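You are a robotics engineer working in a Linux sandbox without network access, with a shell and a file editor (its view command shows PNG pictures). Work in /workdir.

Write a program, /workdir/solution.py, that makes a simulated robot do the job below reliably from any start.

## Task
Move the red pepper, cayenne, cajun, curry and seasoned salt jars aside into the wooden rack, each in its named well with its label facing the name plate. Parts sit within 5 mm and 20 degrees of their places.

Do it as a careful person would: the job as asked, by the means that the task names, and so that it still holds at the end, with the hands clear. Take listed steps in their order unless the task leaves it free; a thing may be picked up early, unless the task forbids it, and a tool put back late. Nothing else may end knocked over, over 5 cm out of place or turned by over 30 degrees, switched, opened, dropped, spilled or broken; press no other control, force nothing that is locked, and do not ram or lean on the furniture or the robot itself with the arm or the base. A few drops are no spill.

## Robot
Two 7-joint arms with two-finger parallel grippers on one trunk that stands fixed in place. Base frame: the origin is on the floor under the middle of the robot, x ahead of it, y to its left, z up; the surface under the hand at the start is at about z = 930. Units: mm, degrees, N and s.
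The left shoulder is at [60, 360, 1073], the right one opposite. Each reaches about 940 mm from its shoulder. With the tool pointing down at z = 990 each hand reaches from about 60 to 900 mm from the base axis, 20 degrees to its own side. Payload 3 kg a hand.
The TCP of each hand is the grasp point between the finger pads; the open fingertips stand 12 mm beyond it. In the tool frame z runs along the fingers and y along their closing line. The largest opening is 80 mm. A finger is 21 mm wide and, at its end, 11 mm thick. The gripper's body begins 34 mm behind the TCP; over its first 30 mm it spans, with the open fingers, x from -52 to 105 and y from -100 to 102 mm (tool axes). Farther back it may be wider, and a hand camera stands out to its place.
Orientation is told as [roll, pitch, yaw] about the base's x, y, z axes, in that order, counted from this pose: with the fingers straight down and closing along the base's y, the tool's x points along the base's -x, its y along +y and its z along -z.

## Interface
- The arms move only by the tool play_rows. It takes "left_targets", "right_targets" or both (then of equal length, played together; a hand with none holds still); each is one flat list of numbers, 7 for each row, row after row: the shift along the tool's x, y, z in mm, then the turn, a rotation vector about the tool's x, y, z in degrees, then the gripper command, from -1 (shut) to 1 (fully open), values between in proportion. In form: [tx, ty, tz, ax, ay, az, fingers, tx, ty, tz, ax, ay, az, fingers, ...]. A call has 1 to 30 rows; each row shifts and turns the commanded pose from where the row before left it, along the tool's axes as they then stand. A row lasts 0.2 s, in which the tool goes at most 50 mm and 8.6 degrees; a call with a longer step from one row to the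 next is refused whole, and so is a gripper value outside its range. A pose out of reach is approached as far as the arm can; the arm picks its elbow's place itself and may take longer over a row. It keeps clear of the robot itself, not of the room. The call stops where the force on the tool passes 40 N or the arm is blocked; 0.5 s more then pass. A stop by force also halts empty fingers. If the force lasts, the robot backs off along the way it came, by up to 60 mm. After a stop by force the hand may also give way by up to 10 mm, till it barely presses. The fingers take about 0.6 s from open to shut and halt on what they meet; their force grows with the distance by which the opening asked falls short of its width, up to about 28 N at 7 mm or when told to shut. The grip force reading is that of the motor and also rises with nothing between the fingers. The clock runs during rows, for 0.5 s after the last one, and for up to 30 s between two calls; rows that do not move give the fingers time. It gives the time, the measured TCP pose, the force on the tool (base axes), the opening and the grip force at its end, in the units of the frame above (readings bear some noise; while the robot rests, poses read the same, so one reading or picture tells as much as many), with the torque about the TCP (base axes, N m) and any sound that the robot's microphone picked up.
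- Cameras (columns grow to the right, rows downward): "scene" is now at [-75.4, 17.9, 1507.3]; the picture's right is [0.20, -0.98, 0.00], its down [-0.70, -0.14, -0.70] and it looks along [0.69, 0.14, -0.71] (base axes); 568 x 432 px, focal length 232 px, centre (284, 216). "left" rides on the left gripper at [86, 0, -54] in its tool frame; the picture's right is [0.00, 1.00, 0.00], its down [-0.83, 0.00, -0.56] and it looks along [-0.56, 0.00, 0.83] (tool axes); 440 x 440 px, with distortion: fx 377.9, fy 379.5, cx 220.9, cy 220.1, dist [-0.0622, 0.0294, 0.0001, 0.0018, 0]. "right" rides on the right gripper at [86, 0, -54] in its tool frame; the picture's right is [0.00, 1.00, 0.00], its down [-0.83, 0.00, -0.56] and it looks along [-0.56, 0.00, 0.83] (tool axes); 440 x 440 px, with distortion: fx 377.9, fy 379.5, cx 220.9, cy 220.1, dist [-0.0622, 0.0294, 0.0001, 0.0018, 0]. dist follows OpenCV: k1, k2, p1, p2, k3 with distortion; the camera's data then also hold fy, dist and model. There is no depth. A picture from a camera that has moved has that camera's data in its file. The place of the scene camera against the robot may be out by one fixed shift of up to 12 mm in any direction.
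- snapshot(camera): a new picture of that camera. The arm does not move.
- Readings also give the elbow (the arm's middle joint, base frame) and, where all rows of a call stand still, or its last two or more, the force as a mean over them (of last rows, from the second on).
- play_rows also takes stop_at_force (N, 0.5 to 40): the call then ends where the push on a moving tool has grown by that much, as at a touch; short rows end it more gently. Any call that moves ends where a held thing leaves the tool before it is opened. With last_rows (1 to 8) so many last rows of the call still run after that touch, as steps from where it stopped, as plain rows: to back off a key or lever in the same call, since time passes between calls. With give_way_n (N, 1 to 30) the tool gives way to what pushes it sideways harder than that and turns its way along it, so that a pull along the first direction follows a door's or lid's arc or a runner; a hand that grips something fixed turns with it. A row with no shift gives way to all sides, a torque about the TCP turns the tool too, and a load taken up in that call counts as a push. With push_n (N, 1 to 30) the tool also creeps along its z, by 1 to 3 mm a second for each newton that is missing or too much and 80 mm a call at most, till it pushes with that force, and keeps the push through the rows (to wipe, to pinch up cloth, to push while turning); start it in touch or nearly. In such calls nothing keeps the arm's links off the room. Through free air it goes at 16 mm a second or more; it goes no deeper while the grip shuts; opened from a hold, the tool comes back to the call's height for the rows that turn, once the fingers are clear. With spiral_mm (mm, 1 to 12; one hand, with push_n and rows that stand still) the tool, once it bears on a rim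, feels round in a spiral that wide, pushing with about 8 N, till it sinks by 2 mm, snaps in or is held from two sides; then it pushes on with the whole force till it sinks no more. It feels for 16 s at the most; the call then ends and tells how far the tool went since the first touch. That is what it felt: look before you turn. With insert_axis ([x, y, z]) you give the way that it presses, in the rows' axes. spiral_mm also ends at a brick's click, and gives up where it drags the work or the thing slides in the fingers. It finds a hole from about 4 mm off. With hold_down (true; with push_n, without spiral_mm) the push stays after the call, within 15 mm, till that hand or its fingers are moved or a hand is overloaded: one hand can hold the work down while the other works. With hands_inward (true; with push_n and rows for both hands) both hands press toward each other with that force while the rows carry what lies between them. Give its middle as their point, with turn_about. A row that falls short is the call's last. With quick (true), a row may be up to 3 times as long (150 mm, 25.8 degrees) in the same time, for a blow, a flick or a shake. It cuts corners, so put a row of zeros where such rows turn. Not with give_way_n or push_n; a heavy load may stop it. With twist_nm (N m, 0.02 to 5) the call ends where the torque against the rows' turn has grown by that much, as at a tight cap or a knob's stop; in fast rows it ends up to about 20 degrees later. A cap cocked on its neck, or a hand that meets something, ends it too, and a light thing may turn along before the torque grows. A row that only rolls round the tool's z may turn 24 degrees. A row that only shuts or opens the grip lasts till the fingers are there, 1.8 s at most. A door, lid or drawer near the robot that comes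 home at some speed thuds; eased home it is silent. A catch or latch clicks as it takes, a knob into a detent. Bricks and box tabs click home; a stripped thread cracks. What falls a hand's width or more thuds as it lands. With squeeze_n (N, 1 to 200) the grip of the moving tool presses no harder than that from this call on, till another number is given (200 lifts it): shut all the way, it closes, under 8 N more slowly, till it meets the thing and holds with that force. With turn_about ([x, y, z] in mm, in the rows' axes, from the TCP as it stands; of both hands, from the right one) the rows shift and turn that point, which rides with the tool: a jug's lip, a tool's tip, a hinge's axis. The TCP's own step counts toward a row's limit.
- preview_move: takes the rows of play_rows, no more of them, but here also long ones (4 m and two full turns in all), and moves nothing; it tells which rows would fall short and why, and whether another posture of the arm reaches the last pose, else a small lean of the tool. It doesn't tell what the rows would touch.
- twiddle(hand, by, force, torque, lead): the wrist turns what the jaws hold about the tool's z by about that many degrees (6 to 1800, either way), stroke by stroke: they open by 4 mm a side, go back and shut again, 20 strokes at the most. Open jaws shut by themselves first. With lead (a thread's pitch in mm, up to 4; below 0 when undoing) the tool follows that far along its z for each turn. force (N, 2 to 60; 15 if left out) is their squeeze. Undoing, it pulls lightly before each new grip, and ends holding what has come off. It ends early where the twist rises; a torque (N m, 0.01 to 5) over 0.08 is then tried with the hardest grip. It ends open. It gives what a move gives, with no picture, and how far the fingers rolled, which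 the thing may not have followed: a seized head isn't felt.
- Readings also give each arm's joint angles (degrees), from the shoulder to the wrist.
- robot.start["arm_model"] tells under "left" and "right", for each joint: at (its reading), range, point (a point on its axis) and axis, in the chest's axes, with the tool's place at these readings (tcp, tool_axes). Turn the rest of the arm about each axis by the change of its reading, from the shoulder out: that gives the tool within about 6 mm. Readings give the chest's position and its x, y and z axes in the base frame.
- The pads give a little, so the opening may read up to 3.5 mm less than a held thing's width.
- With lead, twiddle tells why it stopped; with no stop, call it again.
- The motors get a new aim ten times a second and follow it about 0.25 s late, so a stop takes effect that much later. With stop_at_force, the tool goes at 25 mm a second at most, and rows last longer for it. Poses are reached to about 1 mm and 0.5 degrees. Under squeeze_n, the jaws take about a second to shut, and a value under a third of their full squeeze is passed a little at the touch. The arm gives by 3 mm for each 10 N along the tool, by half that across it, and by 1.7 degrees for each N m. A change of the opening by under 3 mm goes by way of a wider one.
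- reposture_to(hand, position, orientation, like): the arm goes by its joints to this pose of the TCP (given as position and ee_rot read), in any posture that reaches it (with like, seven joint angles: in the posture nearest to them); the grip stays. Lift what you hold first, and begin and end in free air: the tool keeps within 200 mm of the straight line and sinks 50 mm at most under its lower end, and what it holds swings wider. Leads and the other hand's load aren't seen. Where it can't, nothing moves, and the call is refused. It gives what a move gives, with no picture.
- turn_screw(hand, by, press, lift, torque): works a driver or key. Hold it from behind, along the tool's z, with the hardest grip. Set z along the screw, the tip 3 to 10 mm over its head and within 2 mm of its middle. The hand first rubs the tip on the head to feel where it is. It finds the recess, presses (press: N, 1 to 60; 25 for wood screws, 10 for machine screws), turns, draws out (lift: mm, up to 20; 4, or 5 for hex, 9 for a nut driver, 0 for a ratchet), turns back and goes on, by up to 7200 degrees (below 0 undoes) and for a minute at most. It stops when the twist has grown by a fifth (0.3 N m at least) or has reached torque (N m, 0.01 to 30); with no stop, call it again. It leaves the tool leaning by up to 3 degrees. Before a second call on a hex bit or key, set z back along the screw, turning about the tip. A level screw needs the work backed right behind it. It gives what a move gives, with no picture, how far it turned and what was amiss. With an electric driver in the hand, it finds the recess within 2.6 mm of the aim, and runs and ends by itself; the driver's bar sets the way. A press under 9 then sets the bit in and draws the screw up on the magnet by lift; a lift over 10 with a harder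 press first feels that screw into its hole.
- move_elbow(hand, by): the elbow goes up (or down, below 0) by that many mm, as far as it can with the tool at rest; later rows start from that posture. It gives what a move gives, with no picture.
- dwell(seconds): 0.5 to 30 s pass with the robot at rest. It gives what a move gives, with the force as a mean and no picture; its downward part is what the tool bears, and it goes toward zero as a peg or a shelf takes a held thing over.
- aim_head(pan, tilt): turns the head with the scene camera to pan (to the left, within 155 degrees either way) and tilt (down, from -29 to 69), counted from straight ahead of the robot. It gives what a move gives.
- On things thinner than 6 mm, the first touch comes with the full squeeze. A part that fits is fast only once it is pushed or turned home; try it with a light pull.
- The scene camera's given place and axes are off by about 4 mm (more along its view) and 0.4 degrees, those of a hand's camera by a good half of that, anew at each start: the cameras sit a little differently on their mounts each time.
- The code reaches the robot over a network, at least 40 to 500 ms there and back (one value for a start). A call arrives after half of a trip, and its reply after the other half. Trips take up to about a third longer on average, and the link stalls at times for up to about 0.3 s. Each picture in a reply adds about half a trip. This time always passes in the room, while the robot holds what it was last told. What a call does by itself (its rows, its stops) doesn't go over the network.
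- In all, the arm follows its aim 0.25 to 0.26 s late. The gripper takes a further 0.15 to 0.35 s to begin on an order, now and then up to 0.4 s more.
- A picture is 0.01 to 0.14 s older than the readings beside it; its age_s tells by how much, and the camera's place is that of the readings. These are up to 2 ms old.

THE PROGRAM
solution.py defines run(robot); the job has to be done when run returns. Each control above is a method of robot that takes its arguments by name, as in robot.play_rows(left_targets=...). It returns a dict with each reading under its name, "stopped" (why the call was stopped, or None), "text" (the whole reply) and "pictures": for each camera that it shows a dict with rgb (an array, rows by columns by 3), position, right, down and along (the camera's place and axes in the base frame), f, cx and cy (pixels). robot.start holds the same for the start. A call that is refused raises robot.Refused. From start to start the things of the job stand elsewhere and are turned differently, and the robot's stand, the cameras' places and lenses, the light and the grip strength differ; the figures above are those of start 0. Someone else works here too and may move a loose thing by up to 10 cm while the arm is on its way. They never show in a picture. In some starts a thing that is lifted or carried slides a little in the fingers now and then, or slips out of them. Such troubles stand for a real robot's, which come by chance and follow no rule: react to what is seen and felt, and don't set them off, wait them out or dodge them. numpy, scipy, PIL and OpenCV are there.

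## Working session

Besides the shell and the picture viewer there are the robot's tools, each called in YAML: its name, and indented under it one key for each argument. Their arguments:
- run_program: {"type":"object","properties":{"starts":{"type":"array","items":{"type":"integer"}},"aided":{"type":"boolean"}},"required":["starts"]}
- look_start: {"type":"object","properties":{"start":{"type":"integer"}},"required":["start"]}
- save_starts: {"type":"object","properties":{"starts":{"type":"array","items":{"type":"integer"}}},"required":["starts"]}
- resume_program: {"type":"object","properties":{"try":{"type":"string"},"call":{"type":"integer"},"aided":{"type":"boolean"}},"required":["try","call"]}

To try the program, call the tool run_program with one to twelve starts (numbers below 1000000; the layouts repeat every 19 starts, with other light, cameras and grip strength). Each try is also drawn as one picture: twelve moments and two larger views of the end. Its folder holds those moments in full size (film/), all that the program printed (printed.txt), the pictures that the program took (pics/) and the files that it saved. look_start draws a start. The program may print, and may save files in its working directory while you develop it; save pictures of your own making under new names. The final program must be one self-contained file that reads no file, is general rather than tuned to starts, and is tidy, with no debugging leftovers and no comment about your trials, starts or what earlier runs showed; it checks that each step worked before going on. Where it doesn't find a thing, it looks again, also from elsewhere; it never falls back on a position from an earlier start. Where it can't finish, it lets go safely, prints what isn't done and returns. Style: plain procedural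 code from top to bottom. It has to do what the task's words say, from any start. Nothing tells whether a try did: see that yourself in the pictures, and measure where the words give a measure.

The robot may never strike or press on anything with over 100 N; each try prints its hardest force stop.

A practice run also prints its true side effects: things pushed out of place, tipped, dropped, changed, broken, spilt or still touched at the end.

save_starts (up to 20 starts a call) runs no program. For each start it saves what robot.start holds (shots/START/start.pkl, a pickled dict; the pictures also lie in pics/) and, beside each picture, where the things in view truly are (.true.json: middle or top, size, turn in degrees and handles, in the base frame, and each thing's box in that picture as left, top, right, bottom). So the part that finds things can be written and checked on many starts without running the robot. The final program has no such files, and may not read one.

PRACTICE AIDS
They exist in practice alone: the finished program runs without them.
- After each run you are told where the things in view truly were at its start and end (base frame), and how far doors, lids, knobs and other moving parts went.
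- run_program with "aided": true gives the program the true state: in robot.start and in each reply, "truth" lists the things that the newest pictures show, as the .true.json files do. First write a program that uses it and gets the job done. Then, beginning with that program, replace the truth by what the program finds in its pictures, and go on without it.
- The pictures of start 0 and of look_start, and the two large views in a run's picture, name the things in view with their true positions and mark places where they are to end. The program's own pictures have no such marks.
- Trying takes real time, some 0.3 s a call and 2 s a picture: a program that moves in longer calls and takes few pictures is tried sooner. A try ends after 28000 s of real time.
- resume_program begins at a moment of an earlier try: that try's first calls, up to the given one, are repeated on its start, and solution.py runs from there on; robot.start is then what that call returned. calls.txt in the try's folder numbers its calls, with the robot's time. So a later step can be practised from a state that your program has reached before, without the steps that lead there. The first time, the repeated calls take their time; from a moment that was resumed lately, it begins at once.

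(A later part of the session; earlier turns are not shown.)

```bash
cd /workdir && ls src dev runs | head -120 && wc -l src/*.py && cat src/a_head.py src/b_vision.py
```

```text
dev:
a.pkl
a.txt
b.pkl
b.txt
base.py
build.py
cal19.npy
cal20.npy
cal21.npy
cal22.npy
cal23.npy
cal24.npy
cal27.npy
cal28.npy
cal30.npy
cal32.npy
cal34.npy
cal35.npy
cam.py
cam19.pkl
cam20.pkl
cam21.pkl
cam22.pkl
cam23.pkl
cam24.pkl
cam27.pkl
cam28.pkl
cam30.pkl
cam32.pkl
cam34.pkl
cam35.pkl
d6.py
e1.py
e2.py
e3.py
e4.py
e5.py
e6.py
f1.py
f2.py
f3.py
f4.py
f5.py
f6.py
f7.py
f8.py
f9.py
g1.py
g2.py
hand.png
hm19.pkl
hm19.png
hm20.pkl
hm20.png
hm21.pkl
hm21.png
hm22.pkl
hm22.png
hm23.pkl
hm23.png
hm24.pkl
hm24.png
hm27.pkl
hm27.png
hm28.pkl
hm28.png
hm30.pkl
hm30.png
hm32.pkl
hm32.png
hm34.pkl
hm34.png
hm35.pkl
hm35.png
jar0.py
jar_caju.pkl
jar_caye.pkl
jar_curr.pkl
jar_red .pkl
jar_seas.pkl
lay.py
lefta.png
leftb.png
m.py
mkjar.py
mkrack.py
mktex0.py
mont.py
odd.sh
rack.npy
righta.png
rightb.png
sc0.png
sc1.png
sc2.png
sc3.png
showtex.py
sol.py
summ.py
t.png
t1.py
t2.png
t2.py
t3.py
t4.py
t5.py
t6.py
tex.pkl
tex0.pkl
tex1.pkl
tex_old.pkl
v1.py
v2.py
vis0.py

runs:
002_start3
003_start2
004_start6
   79 src/a_head.py
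  459 src/b_vision.py
  304 src/c_plan.py
  117 src/d_robot.py
  317 src/e_job.py
  128 src/z_dev.py
 1404 total
"""Put five spice jars into their named wells of the wooden rack, labels to the name plates.

The hand cameras survey the counter, calibrate themselves on its grain and map the clutter.
Jars and rack are found by matching pictures of their surfaces to the camera views. Each jar is
gripped by the lid, turned, and lowered into its well by touch; every step is checked and redone
from what is seen if it did not work.

Units are mm, degrees and N. A thing's place is (rotation, foot point), its x axis pointing to
the label or the name plates. A tool pose is (x, y, z, yaw, tilt) with a level closing line.
"""
import base64
import itertools

import cv2
import numpy as np
from scipy import ndimage
from scipy.optimize import least_squares, minimize
from scipy.spatial.transform import Rotation

COUNTER = 930.0
UP = np.array([0.0, 0.0, 1.0])
SIDE = {"left": 1, "right": -1}

# well: place along the rack; tips: lowest height of the fingertips; lid: width between the pads;
# bulk: (radius, from, to) cylinders; outline: (r0, z0, r1, z1) of the opaque parts;
# trim: the label repeats itself above this height; bulge: what a body that is not round adds to the radius, from its front to its side.
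SHAKER = dict(height=107, lid=48, tips=83, label=(12, 82), trim=68, bulk=[(24.5, 0, 107)],
              outline=[(24, 9, 24, 84), (24.3, 91, 24.3, 106)])
JARS = {
    "red pepper": dict(SHAKER, well=-156),
    "cayenne": dict(SHAKER, well=-84),
    "cajun": dict(well=-12, height=104, lid=47, tips=80, label=(18, 78), bulk=[(24, 0, 104)],
                  outline=[(21.5, 3, 21.5, 15), (23.7, 18, 23.7, 78), (23.7, 91, 23.7, 103)]),
    "curry": dict(well=60, height=113, lid=44, tips=90, label=(6, 78),
                  bulk=[(26.3, 0, 86), (22.5, 86, 113)], bulge=(0, 0.6, 1.7, 1.2, -1.2, -2.2, -2.5),
                  outline=[(24.1, 6, 24.1, 79), (22, 79, 18, 88), (22.3, 99, 22.3, 112.5),
                           (22, 113, 4, 113)]),
    "seasoned salt": dict(well=144, height=74, lid=37, tips=59, label=(3, 47),
                          bulk=[(35, 0, 55), (19, 55, 74)],
                          outline=[(33, 2.5, 34.6, 8.5), (34.6, 8.5, 34.6, 41.5),
                                   (34.6, 41.5, 32, 47.5), (18.8, 61.5, 18.8, 73.5),
                                   (18.5, 74, 3.5, 74)]),
}
RACK_SIZE = np.array([106.0, 384.0, 26.0])
WELL_ROW = -9.5
WELL_FLOOR = 8.0

GRIP_PLAY = 16     # opening beyond the lid's width on the way to a grip
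RELEASE_PLAY = 9   # and when letting go
STAND_OFF = 60     # the empty hand comes and goes this far along its fingers
LIFT = 42          # a jar is carried this high, which clears the rack
EASY_LEG = 3.5     # a leg that costs more is weighed against one with a rest on the way

# Tool poses of the left hand, mirrored for the right: its rest, and its stations for the survey.
REST = (370, 570, 1300, 0, 0)
STATIONS = [(350, 520, 1300, 0, -10), (350, 310, 1300, 0, -10), (350, 100, 1300, 0, -10),
            (500, 130, 1290, 70, 0), (560, 80, 1330, 0, 26), (600, 190, 1290, 0, -10),
            (560, 300, 1330, 0, 26), (600, 420, 1290, 0, -10), (560, 380, 1290, -70, 5)]
STEREO_BASE = 45

# A hand camera's place and line of sight in tool axes.
CAMERA_PLACE = np.array([86.0, 0.0, -54.0])
CAMERA_ALONG = np.array([-0.56, 0.0, 0.83])

# The undistorted hand camera.
PIXELS, FOCAL, CENTRE = 440, 378.0, 220.0
LENS = np.array([[FOCAL, 0, CENTRE], [0, FOCAL, CENTRE], [0, 0, 1]])

# Grid of the clutter map.
CELL = 5.0
GRID_X = np.arange(180, 1080, CELL)
GRID_Y = np.arange(-650, 750, CELL)
GRID_Z = np.arange(COUNTER + 10, 1300, CELL)

# Surface pictures: texel size, columns round a jar, and the scale of their 8-bit log colours.
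TEXEL = 1.5
COLUMNS = 96
COLOUR_SCALE = np.array([70.0, 120.0, 120.0])
CONVINCING = 0.75  # the least rating that shows a thing to be there


# ---------------------------------------------------------------- camera views

def turn(axis, degrees):
    """Rotation matrix about a unit axis."""
    return Rotation.from_rotvec(np.asarray(axis) * degrees, degrees=True).as_matrix()


def make_view(picture, hand, opening=80):
    """Undistort a hand camera's picture; note where it was taken and what the fingers leave free."""
    lens = np.array([[picture["f"], 0, picture["cx"]], [0, picture["fy"], picture["cy"]], [0, 0, 1]])
    maps = cv2.initUndistortRectifyMap(lens, np.array(picture["dist"]), None, LENS,
                                       (PIXELS, PIXELS), cv2.CV_32FC1)
    rgb = cv2.remap(picture["rgb"], *maps, cv2.INTER_CUBIC, borderMode=cv2.BORDER_REPLICATE)
    axes = Rotation.from_matrix([picture["right"], picture["down"], picture["along"]]).as_matrix()
    rows, columns = np.indices((PIXELS, PIXELS))
    free = ((rows < 308) | (abs(columns - CENTRE) < 1.45 * opening)).astype(np.uint8)
    return dict(hand=hand, rgb=rgb, axes=axes, eye=np.array(picture["position"]), free=free)


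def corrected(view, errors):
    """The view with its camera shifted and turned on its mount and the whole arm shifted, by nine numbers."""
    axes = Rotation.from_rotvec(errors[3:6], degrees=True).as_matrix() @ view["axes"]
    return dict(view, axes=axes, eye=view["eye"] + errors[:3] @ view["axes"] + errors[6:])


def log_colour(rgb):
    """Log brightness, red over green and blue over green."""
    log = np.log(rgb.astype(np.float32) + 12)
    return np.dstack([log.mean(2), log[..., 0] - log[..., 1], log[..., 2] - log[..., 1]])


def counter_colour(views):
    """The commonest colour in the views, which serves as the camera's grey card."""
    return np.median([np.median(log_colour(v["rgb"][:300:3, ::3]), (0, 1)) for v in views], 0)


def developed(view, camera):
    """The view with the camera's calibration and colour balance applied."""
    return dict(corrected(view, camera["errors"]), colour=log_colour(view["rgb"]) - camera["grey"])


def project(view, points):
    """Pixel coordinates of points."""
    seen = (points - view["eye"]) @ view["axes"].T
    return seen[..., :2] / np.maximum(seen[..., 2:], 1) * FOCAL + CENTRE


def on_counter(view, pixels, height):
    """Where the rays of pixels meet a level plane."""
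    rays = np.column_stack([(pixels - CENTRE) / FOCAL, np.ones(len(pixels))]) @ view["axes"]
    return view["eye"] + rays * ((height - view["eye"][2]) / rays[:, 2:])


def plan_homography(view, height, step):
    """Maps cells of a level grid over the counter to pixels."""
    corner = np.array([GRID_X[0], GRID_Y[0], height]) - view["eye"]
    return LENS @ view["axes"] @ np.column_stack([[step, 0, 0], [0, step, 0], corner])


def warp(image, homography, size, how=cv2.INTER_LINEAR):
    return cv2.warpPerspective(image, homography, size, flags=how | cv2.WARP_INVERSE_MAP)


def from_above(view, image, height, step=CELL):
    """An image laid on a level plane, and where on that plane the camera has a steep view."""
    size = (int(len(GRID_X) * CELL / step), int(len(GRID_Y) * CELL / step))
    homography = plan_homography(view, height, step)
    x = GRID_X[0] + step * np.arange(size[0])[None] - view["eye"][0]
    y = GRID_Y[0] + step * np.arange(size[1])[:, None] - view["eye"][1]
    drop, along = view["eye"][2] - height, view["axes"][2]
    steep = (np.hypot(x, y) < 1.6 * drop) & (x * along[0] + y * along[1] > drop * along[2])
    return warp(image, homography, size), steep & (warp(view["free"], homography, size) > 0)


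def grain_matches(views):
    """Pixel pairs that show the same patch of the counter in two views."""
    step, plans = 1.25, []
    for view in views:
        grey, seen = from_above(view, cv2.cvtColor(view["rgb"], cv2.COLOR_RGB2GRAY), COUNTER, step)
        grey = cv2.GaussianBlur(grey.astype(np.float32), (0, 0), 1) + 15
        grain = np.clip(128 + 80 * np.log(grey / cv2.GaussianBlur(grey, (0, 0), 8)), 0, 255)
        plans.append((grain.astype(np.uint8), cv2.erode(seen.astype(np.uint8), np.ones((31, 31))),
                      plan_homography(view, COUNTER, step)))
    matches = []
    for i, j in itertools.combinations(range(len(views)), 2):
        spots = 24 * np.argwhere((plans[i][1] & plans[j][1])[::24, ::24])[:, ::-1].astype(np.float32)
        if len(spots) < 15:
            continue
        moved, found, error = cv2.calcOpticalFlowPyrLK(plans[i][0], plans[j][0], spots, None,
                                                       winSize=(23, 23), maxLevel=2)
        good = (found.ravel() > 0) & (error.ravel() < 9) & (np.linalg.norm(moved - spots, axis=1) < 10)
        if good.sum() >= 12:
            matches.append((i, j, cv2.perspectiveTransform(spots[None, good], plans[i][2])[0],
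                            cv2.perspectiveTransform(moved[None, good], plans[j][2])[0]))
    return matches


def calibrate(views):
    """Corrections and grey cards of both cameras, such that all views agree on the counter."""
    matches = grain_matches(views)

    def mismatch(errors):
        moved = [corrected(v, errors[:9] if v["hand"] == "left" else errors[9:]) for v in views]
        gaps = [(on_counter(moved[i], a, COUNTER) - on_counter(moved[j], b, COUNTER))[:, :2].ravel()
                for i, j, a, b in matches]
        return np.concatenate(gaps + [0.3 * errors])

    solved = least_squares(mismatch, np.zeros(18), loss="cauchy", f_scale=0.5).x.reshape(2, 9)
    return {hand: dict(errors=errors, grey=counter_colour([v for v in views if v["hand"] == hand]))
            for hand, errors in zip(SIDE, solved)}


# ---------------------------------------------------------------- clutter map

def stereo(first, second):
    """Two depth maps from a pair of views taken side by side."""
    if (second["eye"] - first["eye"]) @ first["axes"][0] < 0:
        first, second = second, first
    base = np.linalg.norm(second["eye"] - first["eye"])
    right = (second["eye"] - first["eye"]) / base
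    down = np.cross(first["axes"][2], right)
    down /= np.linalg.norm(down)
    axes = np.array([right, down, np.cross(right, down)])
    images, free = [], []
    for view in (first, second):
        homography = LENS @ view["axes"] @ axes.T @ np.linalg.inv(LENS)
        images.append(warp(cv2.GaussianBlur(view["rgb"], (0, 0), 0.7), homography, (PIXELS, PIXELS)))
        free.append(warp(view["free"], homography, (PIXELS, PIXELS)) > 0)
    span = 144
    matcher = cv2.StereoSGBM_create(0, span, 5, P1=400, P2=2400, uniquenessRatio=8, preFilterCap=31,
                                    speckleWindowSize=80, speckleRange=2, mode=cv2.STEREO_SGBM_MODE_HH)

    def disparity(*pair):
        return matcher.compute(*[np.pad(image, ((0, 0), (span, 0), (0, 0))) for image in pair])[:, span:] / 16

    shifts = [disparity(*images), disparity(images[1][:, ::-1], images[0][:, ::-1])[:, ::-1]]
    rows, columns = np.indices((PIXELS, PIXELS))
    maps = []
    for k, view in enumerate((first, second)):
        twin = np.rint(columns + (2 * k - 1) * shifts[k]).astype(int)
        good = (twin >= 0) & (twin < PIXELS) & (shifts[k] > 5) & free[k]
        twin = np.clip(twin, 0, PIXELS - 1)
        good &= free[1 - k][rows, twin] & (abs(shifts[1 - k][rows, twin] - shifts[k]) < 1.2)
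        grey = cv2.cvtColor(images[k], cv2.COLOR_RGB2GRAY).astype(np.float32)
        detail = cv2.blur(abs(cv2.Sobel(grey, -1, 1, 0)), (11, 11)) / (cv2.blur(grey, (11, 11)) + 30)
        depth = np.where(good, FOCAL * base / np.maximum(shifts[k], 1), np.inf).astype(np.float32)
        depth = np.where(good & (detail > 0.048), cv2.erode(depth, np.ones((3, 3))), 0)
        maps.append(dict(axes=axes, eye=view["eye"], depth=depth, base=base))
    return maps


def height_map(pairs):
    """For each cell the top of what is seen solid, the foot of what is seen free, and whether it is bare."""
    passes = np.zeros((len(GRID_Z), len(GRID_Y), len(GRID_X)), np.uint8)
    hits = np.zeros_like(passes)
    floor = np.zeros(passes.shape[1:], np.uint8)
    for depths in (m for pair in pairs for m in stereo(*pair)):
        eye, along = depths["eye"], depths["axes"][2]
        level = (GRID_X[None] - eye[0]) * along[0] + (GRID_Y[:, None] - eye[1]) * along[1]
        for k, z in enumerate([COUNTER, *GRID_Z], -1):
            seen = warp(depths["depth"], plan_homography(depths, z, CELL), level.shape[::-1], cv2.INTER_NEAREST)
            own = (level + (z - eye[2]) * along[2]).astype(np.float32)
            slack = 4 + own * own * np.float32(0.5 / FOCAL / depths["base"])
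            valid = (seen > 0) & (own > 40)
            hit = valid & (abs(seen - own) < slack)
            if k < 0:
                floor += hit
            else:
                hits[k] += hit
                passes[k] += valid & (seen > own + slack)
    free = ndimage.minimum_filter1d((passes >= 2) & (passes > 2 * hits), 3, axis=0, origin=-1)
    solid = (hits >= 3) & (passes <= hits)
    under_free = np.where(free.any(0), GRID_Z[free.argmax(0)] - CELL, GRID_Z[-1])
    top = np.where(solid.any(0), GRID_Z[::-1][solid[::-1].argmax(0)], COUNTER)
    return dict(top=top, under_free=under_free, bare=ndimage.binary_closing(floor >= 2, iterations=2))


# ---------------------------------------------------------------- finding jars and rack

def jar_surface(jar):
    """Points, normals and areas of a jar's opaque surface, as rows by columns."""
    angle = 2 * np.pi * np.arange(COLUMNS) / COLUMNS
    outward = np.column_stack([np.cos(angle), np.sin(angle), 0 * angle])
    bulge = np.interp(np.arcsin(abs(outward[:, 1])), np.linspace(0, np.pi / 2, 7), jar.get("bulge", np.zeros(7)))
    points, normals, areas = [], [], []
    for r0, z0, r1, z1 in jar["outline"]:
        length = np.hypot(r1 - r0, z1 - z0)
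        count = int(round(length / TEXEL))
        for part in (np.arange(count) + 0.5) / count:
            radius = r0 + (r1 - r0) * part + bulge * (z0 < jar["label"][1])
            rise, shrink = (z1 - z0) / length, (r0 - r1) / length
            points.append(radius[:, None] * outward + (z0 + (z1 - z0) * part) * UP)
            normals.append(rise * outward + shrink * UP)
            areas.append(radius * 2 * np.pi / COLUMNS * length / count)
    return [np.array(part, np.float32) for part in (points, normals, areas)]


def rack_surface():
    """Points, normals and areas of the rack's top."""
    x, y = np.meshgrid(*[np.arange(1.5 - side / 2, side / 2 - 1, TEXEL) for side in RACK_SIZE[:2]], indexing="ij")
    points = np.dstack([x, y, np.full_like(x, RACK_SIZE[2])])
    return [np.array(part, np.float32) for part in (points, 0 * points + UP, 0 * x + TEXEL ** 2)]


def blur(image, sigma):
    return cv2.GaussianBlur(image, (0, 0), sigma)


def make_model(name):
    """What a jar or the rack looks like: its surface with the colours from the embedded picture."""
    points, normals, areas = jar_surface(JARS[name]) if name in JARS else rack_surface()
    coded = cv2.imdecode(np.frombuffer(base64.b64decode(SURFACES[name]), np.uint8), cv2.IMREAD_COLOR)
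    colours = ((coded - 128.0) / COLOUR_SCALE).astype(np.float32)
    printed, middle = np.ones_like(areas), RACK_SIZE[2] * UP
    if name in JARS:
        heights, (low, high) = points[..., 2], JARS[name]["label"]
        printed *= (heights > low) * (heights < high) * np.where(heights > JARS[name].get("trim", high), 0.15, 1)
        middle = JARS[name]["height"] / 2 * UP
    return dict(name=name, points=points, normals=normals, areas=areas, colours=colours, printed=printed,
                middle=middle)


def colour_evidence(seen, expected):
    """Log odds that seen colours are the expected ones, paler or richer, rather than the grey counter."""
    miss = seen - expected
    richness = np.hypot(expected[..., 1], expected[..., 2]) + 1e-4
    along = (miss[..., 1] * expected[..., 1] + miss[..., 2] * expected[..., 2]) / richness
    across = (miss[..., 1] * expected[..., 2] - miss[..., 2] * expected[..., 1]) / richness
    ours = np.square(miss[..., 0] / 0.3) + np.square(along / (0.06 + 0.22 * richness)) + np.square(across / 0.07)
    grey = np.square(seen) @ np.float32([1 / 0.45 ** 2, 1 / 0.04 ** 2, 1 / 0.045 ** 2])
    return np.log((np.exp(-ours / 2) + 0.03) / (2.5 * np.exp(-grey / 2) + 0.08))


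def middle_of(model, place):
    return place[1] + place[0] @ model["middle"]


def make_judge(model, views, near, smear):
    """A function that rates places of the model close to `near` against views blurred by `smear` mm.

    The rating adds the evidence of the colours to the correlation of the printed detail.
    """
    thin = 2 if smear > 2 else 1
    points, normals, areas, printed = (model[k][::thin, ::thin] for k in ("points", "normals", "areas", "printed"))
    if abs(near[1][2] - COUNTER - WELL_FLOOR) < 3:
        areas = areas * (points[..., 2] > RACK_SIZE[2] - WELL_FLOOR + 3)
    colours = blur(model["colours"], max(smear / TEXEL, 0.3))[::thin, ::thin]
    shape, wide = areas.shape, (4 + 1.5 * smear) / TEXEL / thin
    points, normals = points.reshape(-1, 3), normals.reshape(-1, 3)
    emphasis = np.float32([1, 2, 2])
    images = []
    for view in views:
        scale = FOCAL / np.linalg.norm(view["eye"] - middle_of(model, near))
        image = blur(view["colour"], max(np.hypot(smear, 0.5) * scale, 0.5))
        images.append((np.dstack([image, view["free"].astype(np.float32)]), min(scale, 1.5)))

    def judge(place):
        rotation, foot = place
        sums = np.zeros(6)
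        for view, (image, scale) in zip(views, images):
            axes = (view["axes"] @ rotation).T.astype(np.float32)
            rays = points @ axes + (view["axes"] @ (foot - view["eye"])).astype(np.float32)
            facing = -np.einsum("ij,ij->i", rays, normals @ axes) / np.sqrt(np.einsum("ij,ij->i", rays, rays))
            pixels = rays[:, :2] / np.maximum(rays[:, 2:], 1) * FOCAL + CENTRE
            sample = cv2.remap(image, pixels.reshape(*shape, 2), None, cv2.INTER_LINEAR)
            shown = areas * np.maximum(facing.reshape(shape) - 0.1, 0) * (sample[..., 3] > 0.99)
            weight, seen = shown * np.float32(scale ** 2), sample[..., :3].copy()
            gain = (weight * (seen[..., 0] - colours[..., 0])).sum() / (weight.sum() + 1)
            evidence = colour_evidence(seen, colours + np.float32([np.clip(gain, -0.35, 0.35), 0, 0]))
            inked = (weight * printed)[..., None]
            spread = blur(inked, wide)[..., None] + 1e-6
            a, b = ((c - blur(c * inked, wide) / spread) * emphasis for c in (seen, colours))
            sums += [(weight * evidence).sum(), (inked * a * b).sum(), (inked * a * a).sum(),
                     (inked * b * b).sum(), weight.sum(), shown.sum() * thin ** 2]
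        evidence, correlation = sums[0] / (sums[4] + 1), sums[1] / np.sqrt(sums[2] * sums[3] + 1e-6)
        return (evidence / 3 + correlation) * min(1, sums[5] / 700)

    return judge


def angle_between(place, other):
    return np.degrees(Rotation.from_matrix(place[0].T @ other[0]).magnitude())


def alike(place, other, shift, degrees):
    return np.linalg.norm(place[1] - other[1]) < shift and angle_between(place, other) < degrees


def nudged(model, place, twist):
    """The place shifted by twist[:3] and turned about the model's middle by twist[3:]."""
    rotation, foot = place
    turned = Rotation.from_rotvec(twist[3:], degrees=True).as_matrix() @ rotation
    return turned, foot + twist[:3] + (rotation - turned) @ model["middle"]


def freedoms(model, place, loose=False):
    """The ways in which a thing can shift and turn, as rows of twists: three if it stands, else six."""
    x, y, axis = place[0].T
    ways = [[1, 0, 0, 0, 0, 0], [0, 1, 0, 0, 0, 0], [0, 0, 0, *axis * (2.5 if model["name"] in JARS else 0.4)]]
    if loose or axis[2] < 0.9999:
        ways += [[0, 0, 1, 0, 0, 0], [0, 0, 0, *1.5 * x], [0, 0, 0, *1.5 * y]]
    return np.array(ways, float)


def polish(model, judge, place, ways, step, stiffness=0.0):
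    """The best rated place near a given one; a stiffness holds it where the views tell little."""
    simplex = step * np.vstack([np.zeros(len(ways)), np.eye(len(ways))])
    best = minimize(lambda x: stiffness * x @ x - judge(nudged(model, place, x @ ways)), simplex[0],
                    method="Nelder-Mead",
                    options=dict(initial_simplex=simplex, xatol=step / 12, fatol=0.01, maxfev=70 * len(ways)))
    return nudged(model, place, best.x @ ways)


def spun(place, step=15):
    """A jar's place at every turn about its axis."""
    return [(place[0] @ turn(UP, spin), place[1]) for spin in range(0, 360, step)]


def best_spin(model, views, place):
    """The place at which a jar's label fits best, and the lead of its rating over other turns."""
    rough, fine = (make_judge(model, views, place, smear) for smear in (1.5, 0.7))
    guesses = spun(place, 3)
    ratings = np.array([rough(guess) for guess in guesses])
    tops = np.flatnonzero(ratings == ndimage.maximum_filter1d(ratings, 9, mode="wrap"))
    fits = [polish(model, fine, guesses[k], freedoms(model, place)[:3], 0.8)
            for k in tops[np.argsort(-ratings[tops])[:4]]]
    best = max(fits, key=fine)
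    return best, fine(best) - max([fine(rival) for rival in fits if angle_between(rival, best) > 8], default=0)


def upright(place):
    """The place stood up on the counter, a well's floor or the rack's top, whichever is nearest."""
    levels = COUNTER + np.array([0, WELL_FLOOR, RACK_SIZE[2]])
    rotation = Rotation.align_vectors([UP], [place[0][:, 2]])[0].as_matrix() @ place[0]
    return rotation, np.array([*place[1][:2], levels[abs(levels - place[1][2]).argmin()]])


def sharpened(model, views, place):
    """The exact place of a thing near a rough one, with its rating and its lead over other turns.

    A jar counts as standing unless a leaning or lying one fits clearly better.
    """
    rough, fine = (make_judge(model, views, place, smear) for smear in (2.5, 0.7))
    place, lead = polish(model, rough, place, freedoms(model, place), 2.5), 1
    if model["name"] in JARS:
        place, lead = best_spin(model, views, place)
        loose = place
        for judge, step in ((rough, 2.5), (fine, 0.8)):
            loose = polish(model, judge, loose, freedoms(model, loose, True), step)
        stood = [polish(model, fine, guess, freedoms(model, guess), 0.8) for guess in map(upright, (place, loose))]
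        place = max(stood, key=fine)
        if fine(loose) > fine(place) + 0.12:
            place, lead = best_spin(model, views, loose)
    place = polish(model, fine, place, freedoms(model, place), 0.8)
    return dict(place=place, rating=fine(place), lead=lead)


def best_views(views, point, count):
    """The nearest views that show a point, one from each standpoint."""
    chosen = []
    for view in sorted(views, key=lambda v: np.linalg.norm(v["eye"] - point)):
        column, row = np.rint(project(view, point)).astype(int)
        shown = 15 < column < PIXELS - 15 and 15 < row < PIXELS - 15
        if shown and all(np.linalg.norm(view["eye"] - other["eye"]) > 60 for other in chosen):
            chosen.append(view)
    return chosen[:count]


def best_of(model, views, groups):
    """Fit the likeliest of each group of guesses about one spot; the best convincing fit, or None."""
    rough = []
    for guesses in groups:
        near = best_views(views, middle_of(model, guesses[0]), 3)
        if near:
            judge = make_judge(model, near, guesses[0], 4)
            guesses = sorted(guesses, key=judge, reverse=True)[:60]
            shift = polish(model, judge, guesses[0], freedoms(model, guesses[0])[:2], 6)[1] - guesses[0][1]
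            guesses = sorted([(rotation, foot + shift) for rotation, foot in guesses], key=judge, reverse=True)
            place = max([polish(model, judge, guess, freedoms(model, guess), 4) for guess in guesses[:2]], key=judge)
            rough.append((judge(place), place, near))
    rough.sort(key=lambda entry: -entry[0])
    fits = [sharpened(model, near, place) for rating, place, near in rough[:2] if rating > 0.6]
    return max([fit for fit in fits if fit["rating"] > CONVINCING], key=lambda fit: fit["rating"], default=None)


def level_grid(height):
    """The cells of the grid as points at a height."""
    x, y = np.meshgrid(GRID_X, GRID_Y)
    return np.dstack([x, y, 0 * x + height])


def peaks(score, count, apart):
    """The cells of the highest local maxima of a map."""
    rows, columns = np.nonzero(score == ndimage.maximum_filter(score, int(2 * apart / CELL) + 1))
    order = np.argsort(-score[rows, columns])[:count]
    return [(rows[k], columns[k]) for k in order]


def rack_spots(model, views):
    """Rough places at which the views, laid on the level of the rack's top, show its colours."""
    layers = [from_above(view, view["colour"], COUNTER + RACK_SIZE[2]) for view in views]
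    plan = sum(image * seen[..., None] for image, seen in layers) / (sum(s for _, s in layers)[..., None] + 1e-3)
    emphasis, half = np.float32([0.25, 1, 1]), 40
    plan = np.pad(plan.astype(np.float32) * emphasis, ((half, half), (half, half), (0, 0)))
    top = blur(model["colours"], 1.5) * emphasis
    yaws, scores = np.arange(0, 360, 3), []
    for yaw in yaws:
        linear = turn(UP, -yaw)[1::-1, :2] * CELL / TEXEL
        affine = np.column_stack([linear, (np.array(top.shape[1::-1]) - 1) / 2 - linear @ [half, half]])
        template, mask = (cv2.warpAffine(image, affine, (2 * half + 1,) * 2, flags=cv2.WARP_INVERSE_MAP)
                          for image in (top, np.ones(top.shape[:2], np.float32)))
        scores.append(2 * cv2.matchTemplate(plan, template, cv2.TM_CCORR) / mask.sum()
                      - cv2.matchTemplate(np.square(plan).sum(2), mask, cv2.TM_CCORR) / mask.sum())
    best = np.argmax(scores, 0)
    return [(turn(UP, yaws[best[cell]]), level_grid(COUNTER)[cell]) for cell in peaks(np.max(scores, 0), 2, 40)]


def colour_bins(colours):
    """Index of each colour in a coarse colour cube."""
    cube = np.clip(np.rint(colours / [0.2, 0.04, 0.04]).astype(int) + 24, 0, 47)
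    return cube @ [48 * 48, 48, 1]


def colour_shares(bins, spread):
    counts = np.bincount(bins.ravel(), minlength=48 ** 3).reshape(48, 48, 48) / bins.size
    return ndimage.gaussian_filter(counts, spread).ravel()


def jar_spots(model, views, level, allowed, lying=False):
    """Points on a level at which the views show a jar's colours, each at its height if the jar stands."""
    cells = level_grid(level)
    bins = [colour_bins(blur(view["colour"], 1)[::2, ::2]) for view in views]
    common = colour_shares(np.array(bins), (1, 0.7, 0.7)) + 1e-5
    radii, heights = np.hypot(*model["points"][:, 0, :2].T), model["points"][:, 0, 2]
    walls = np.flatnonzero(model["normals"][:, 0, 2] < 0.5)
    total = weights = 0
    for band in [np.flatnonzero(model["printed"][:, 0])] if lying else np.array_split(walls, 6):
        shares = colour_shares(colour_bins(blur(model["colours"], 0.7)[band]), 1.5)
        odds = np.log(np.clip(shares / common, 0.2, 15)).astype(np.float32)
        radius, height = (0, 1.6 * radii.max()) if lying else (np.median(radii[band]), np.median(heights[band]))
        for view, image in zip(views, bins):
            points = cells + radius * unit((view["eye"] - cells) * [1, 1, 0]) + height * UP
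            pixels = project(view, points).astype(np.float32)
            seen = cv2.remap(view["free"], pixels, None, cv2.INTER_NEAREST)
            seen = seen * np.minimum(450 / np.linalg.norm(view["eye"] - points, axis=2), 1) ** 4
            total = total + seen * cv2.remap(blur(odds[image], 1), pixels / 2, None, cv2.INTER_LINEAR)
            weights = weights + seen
    prior = 0.3 if lying else 1.8
    score = np.where(allowed, blur((total - 1.6 * prior) / (weights + prior), 2), -9)
    return [cells[cell] for cell in peaks(score, 4, 25)]


def fallen(model, middle, tilts):
    """Guesses for a jar that leans or lies with its middle at a point."""
    rotations = [turn(UP, heading) @ turn([0, 1, 0], tilt) @ turn(UP, spin)
                 for tilt in tilts for heading in range(0, 360, 20) for spin in range(0, 360, 30)]
    return [(rotation, middle - rotation @ model["middle"]) for rotation in rotations]
```

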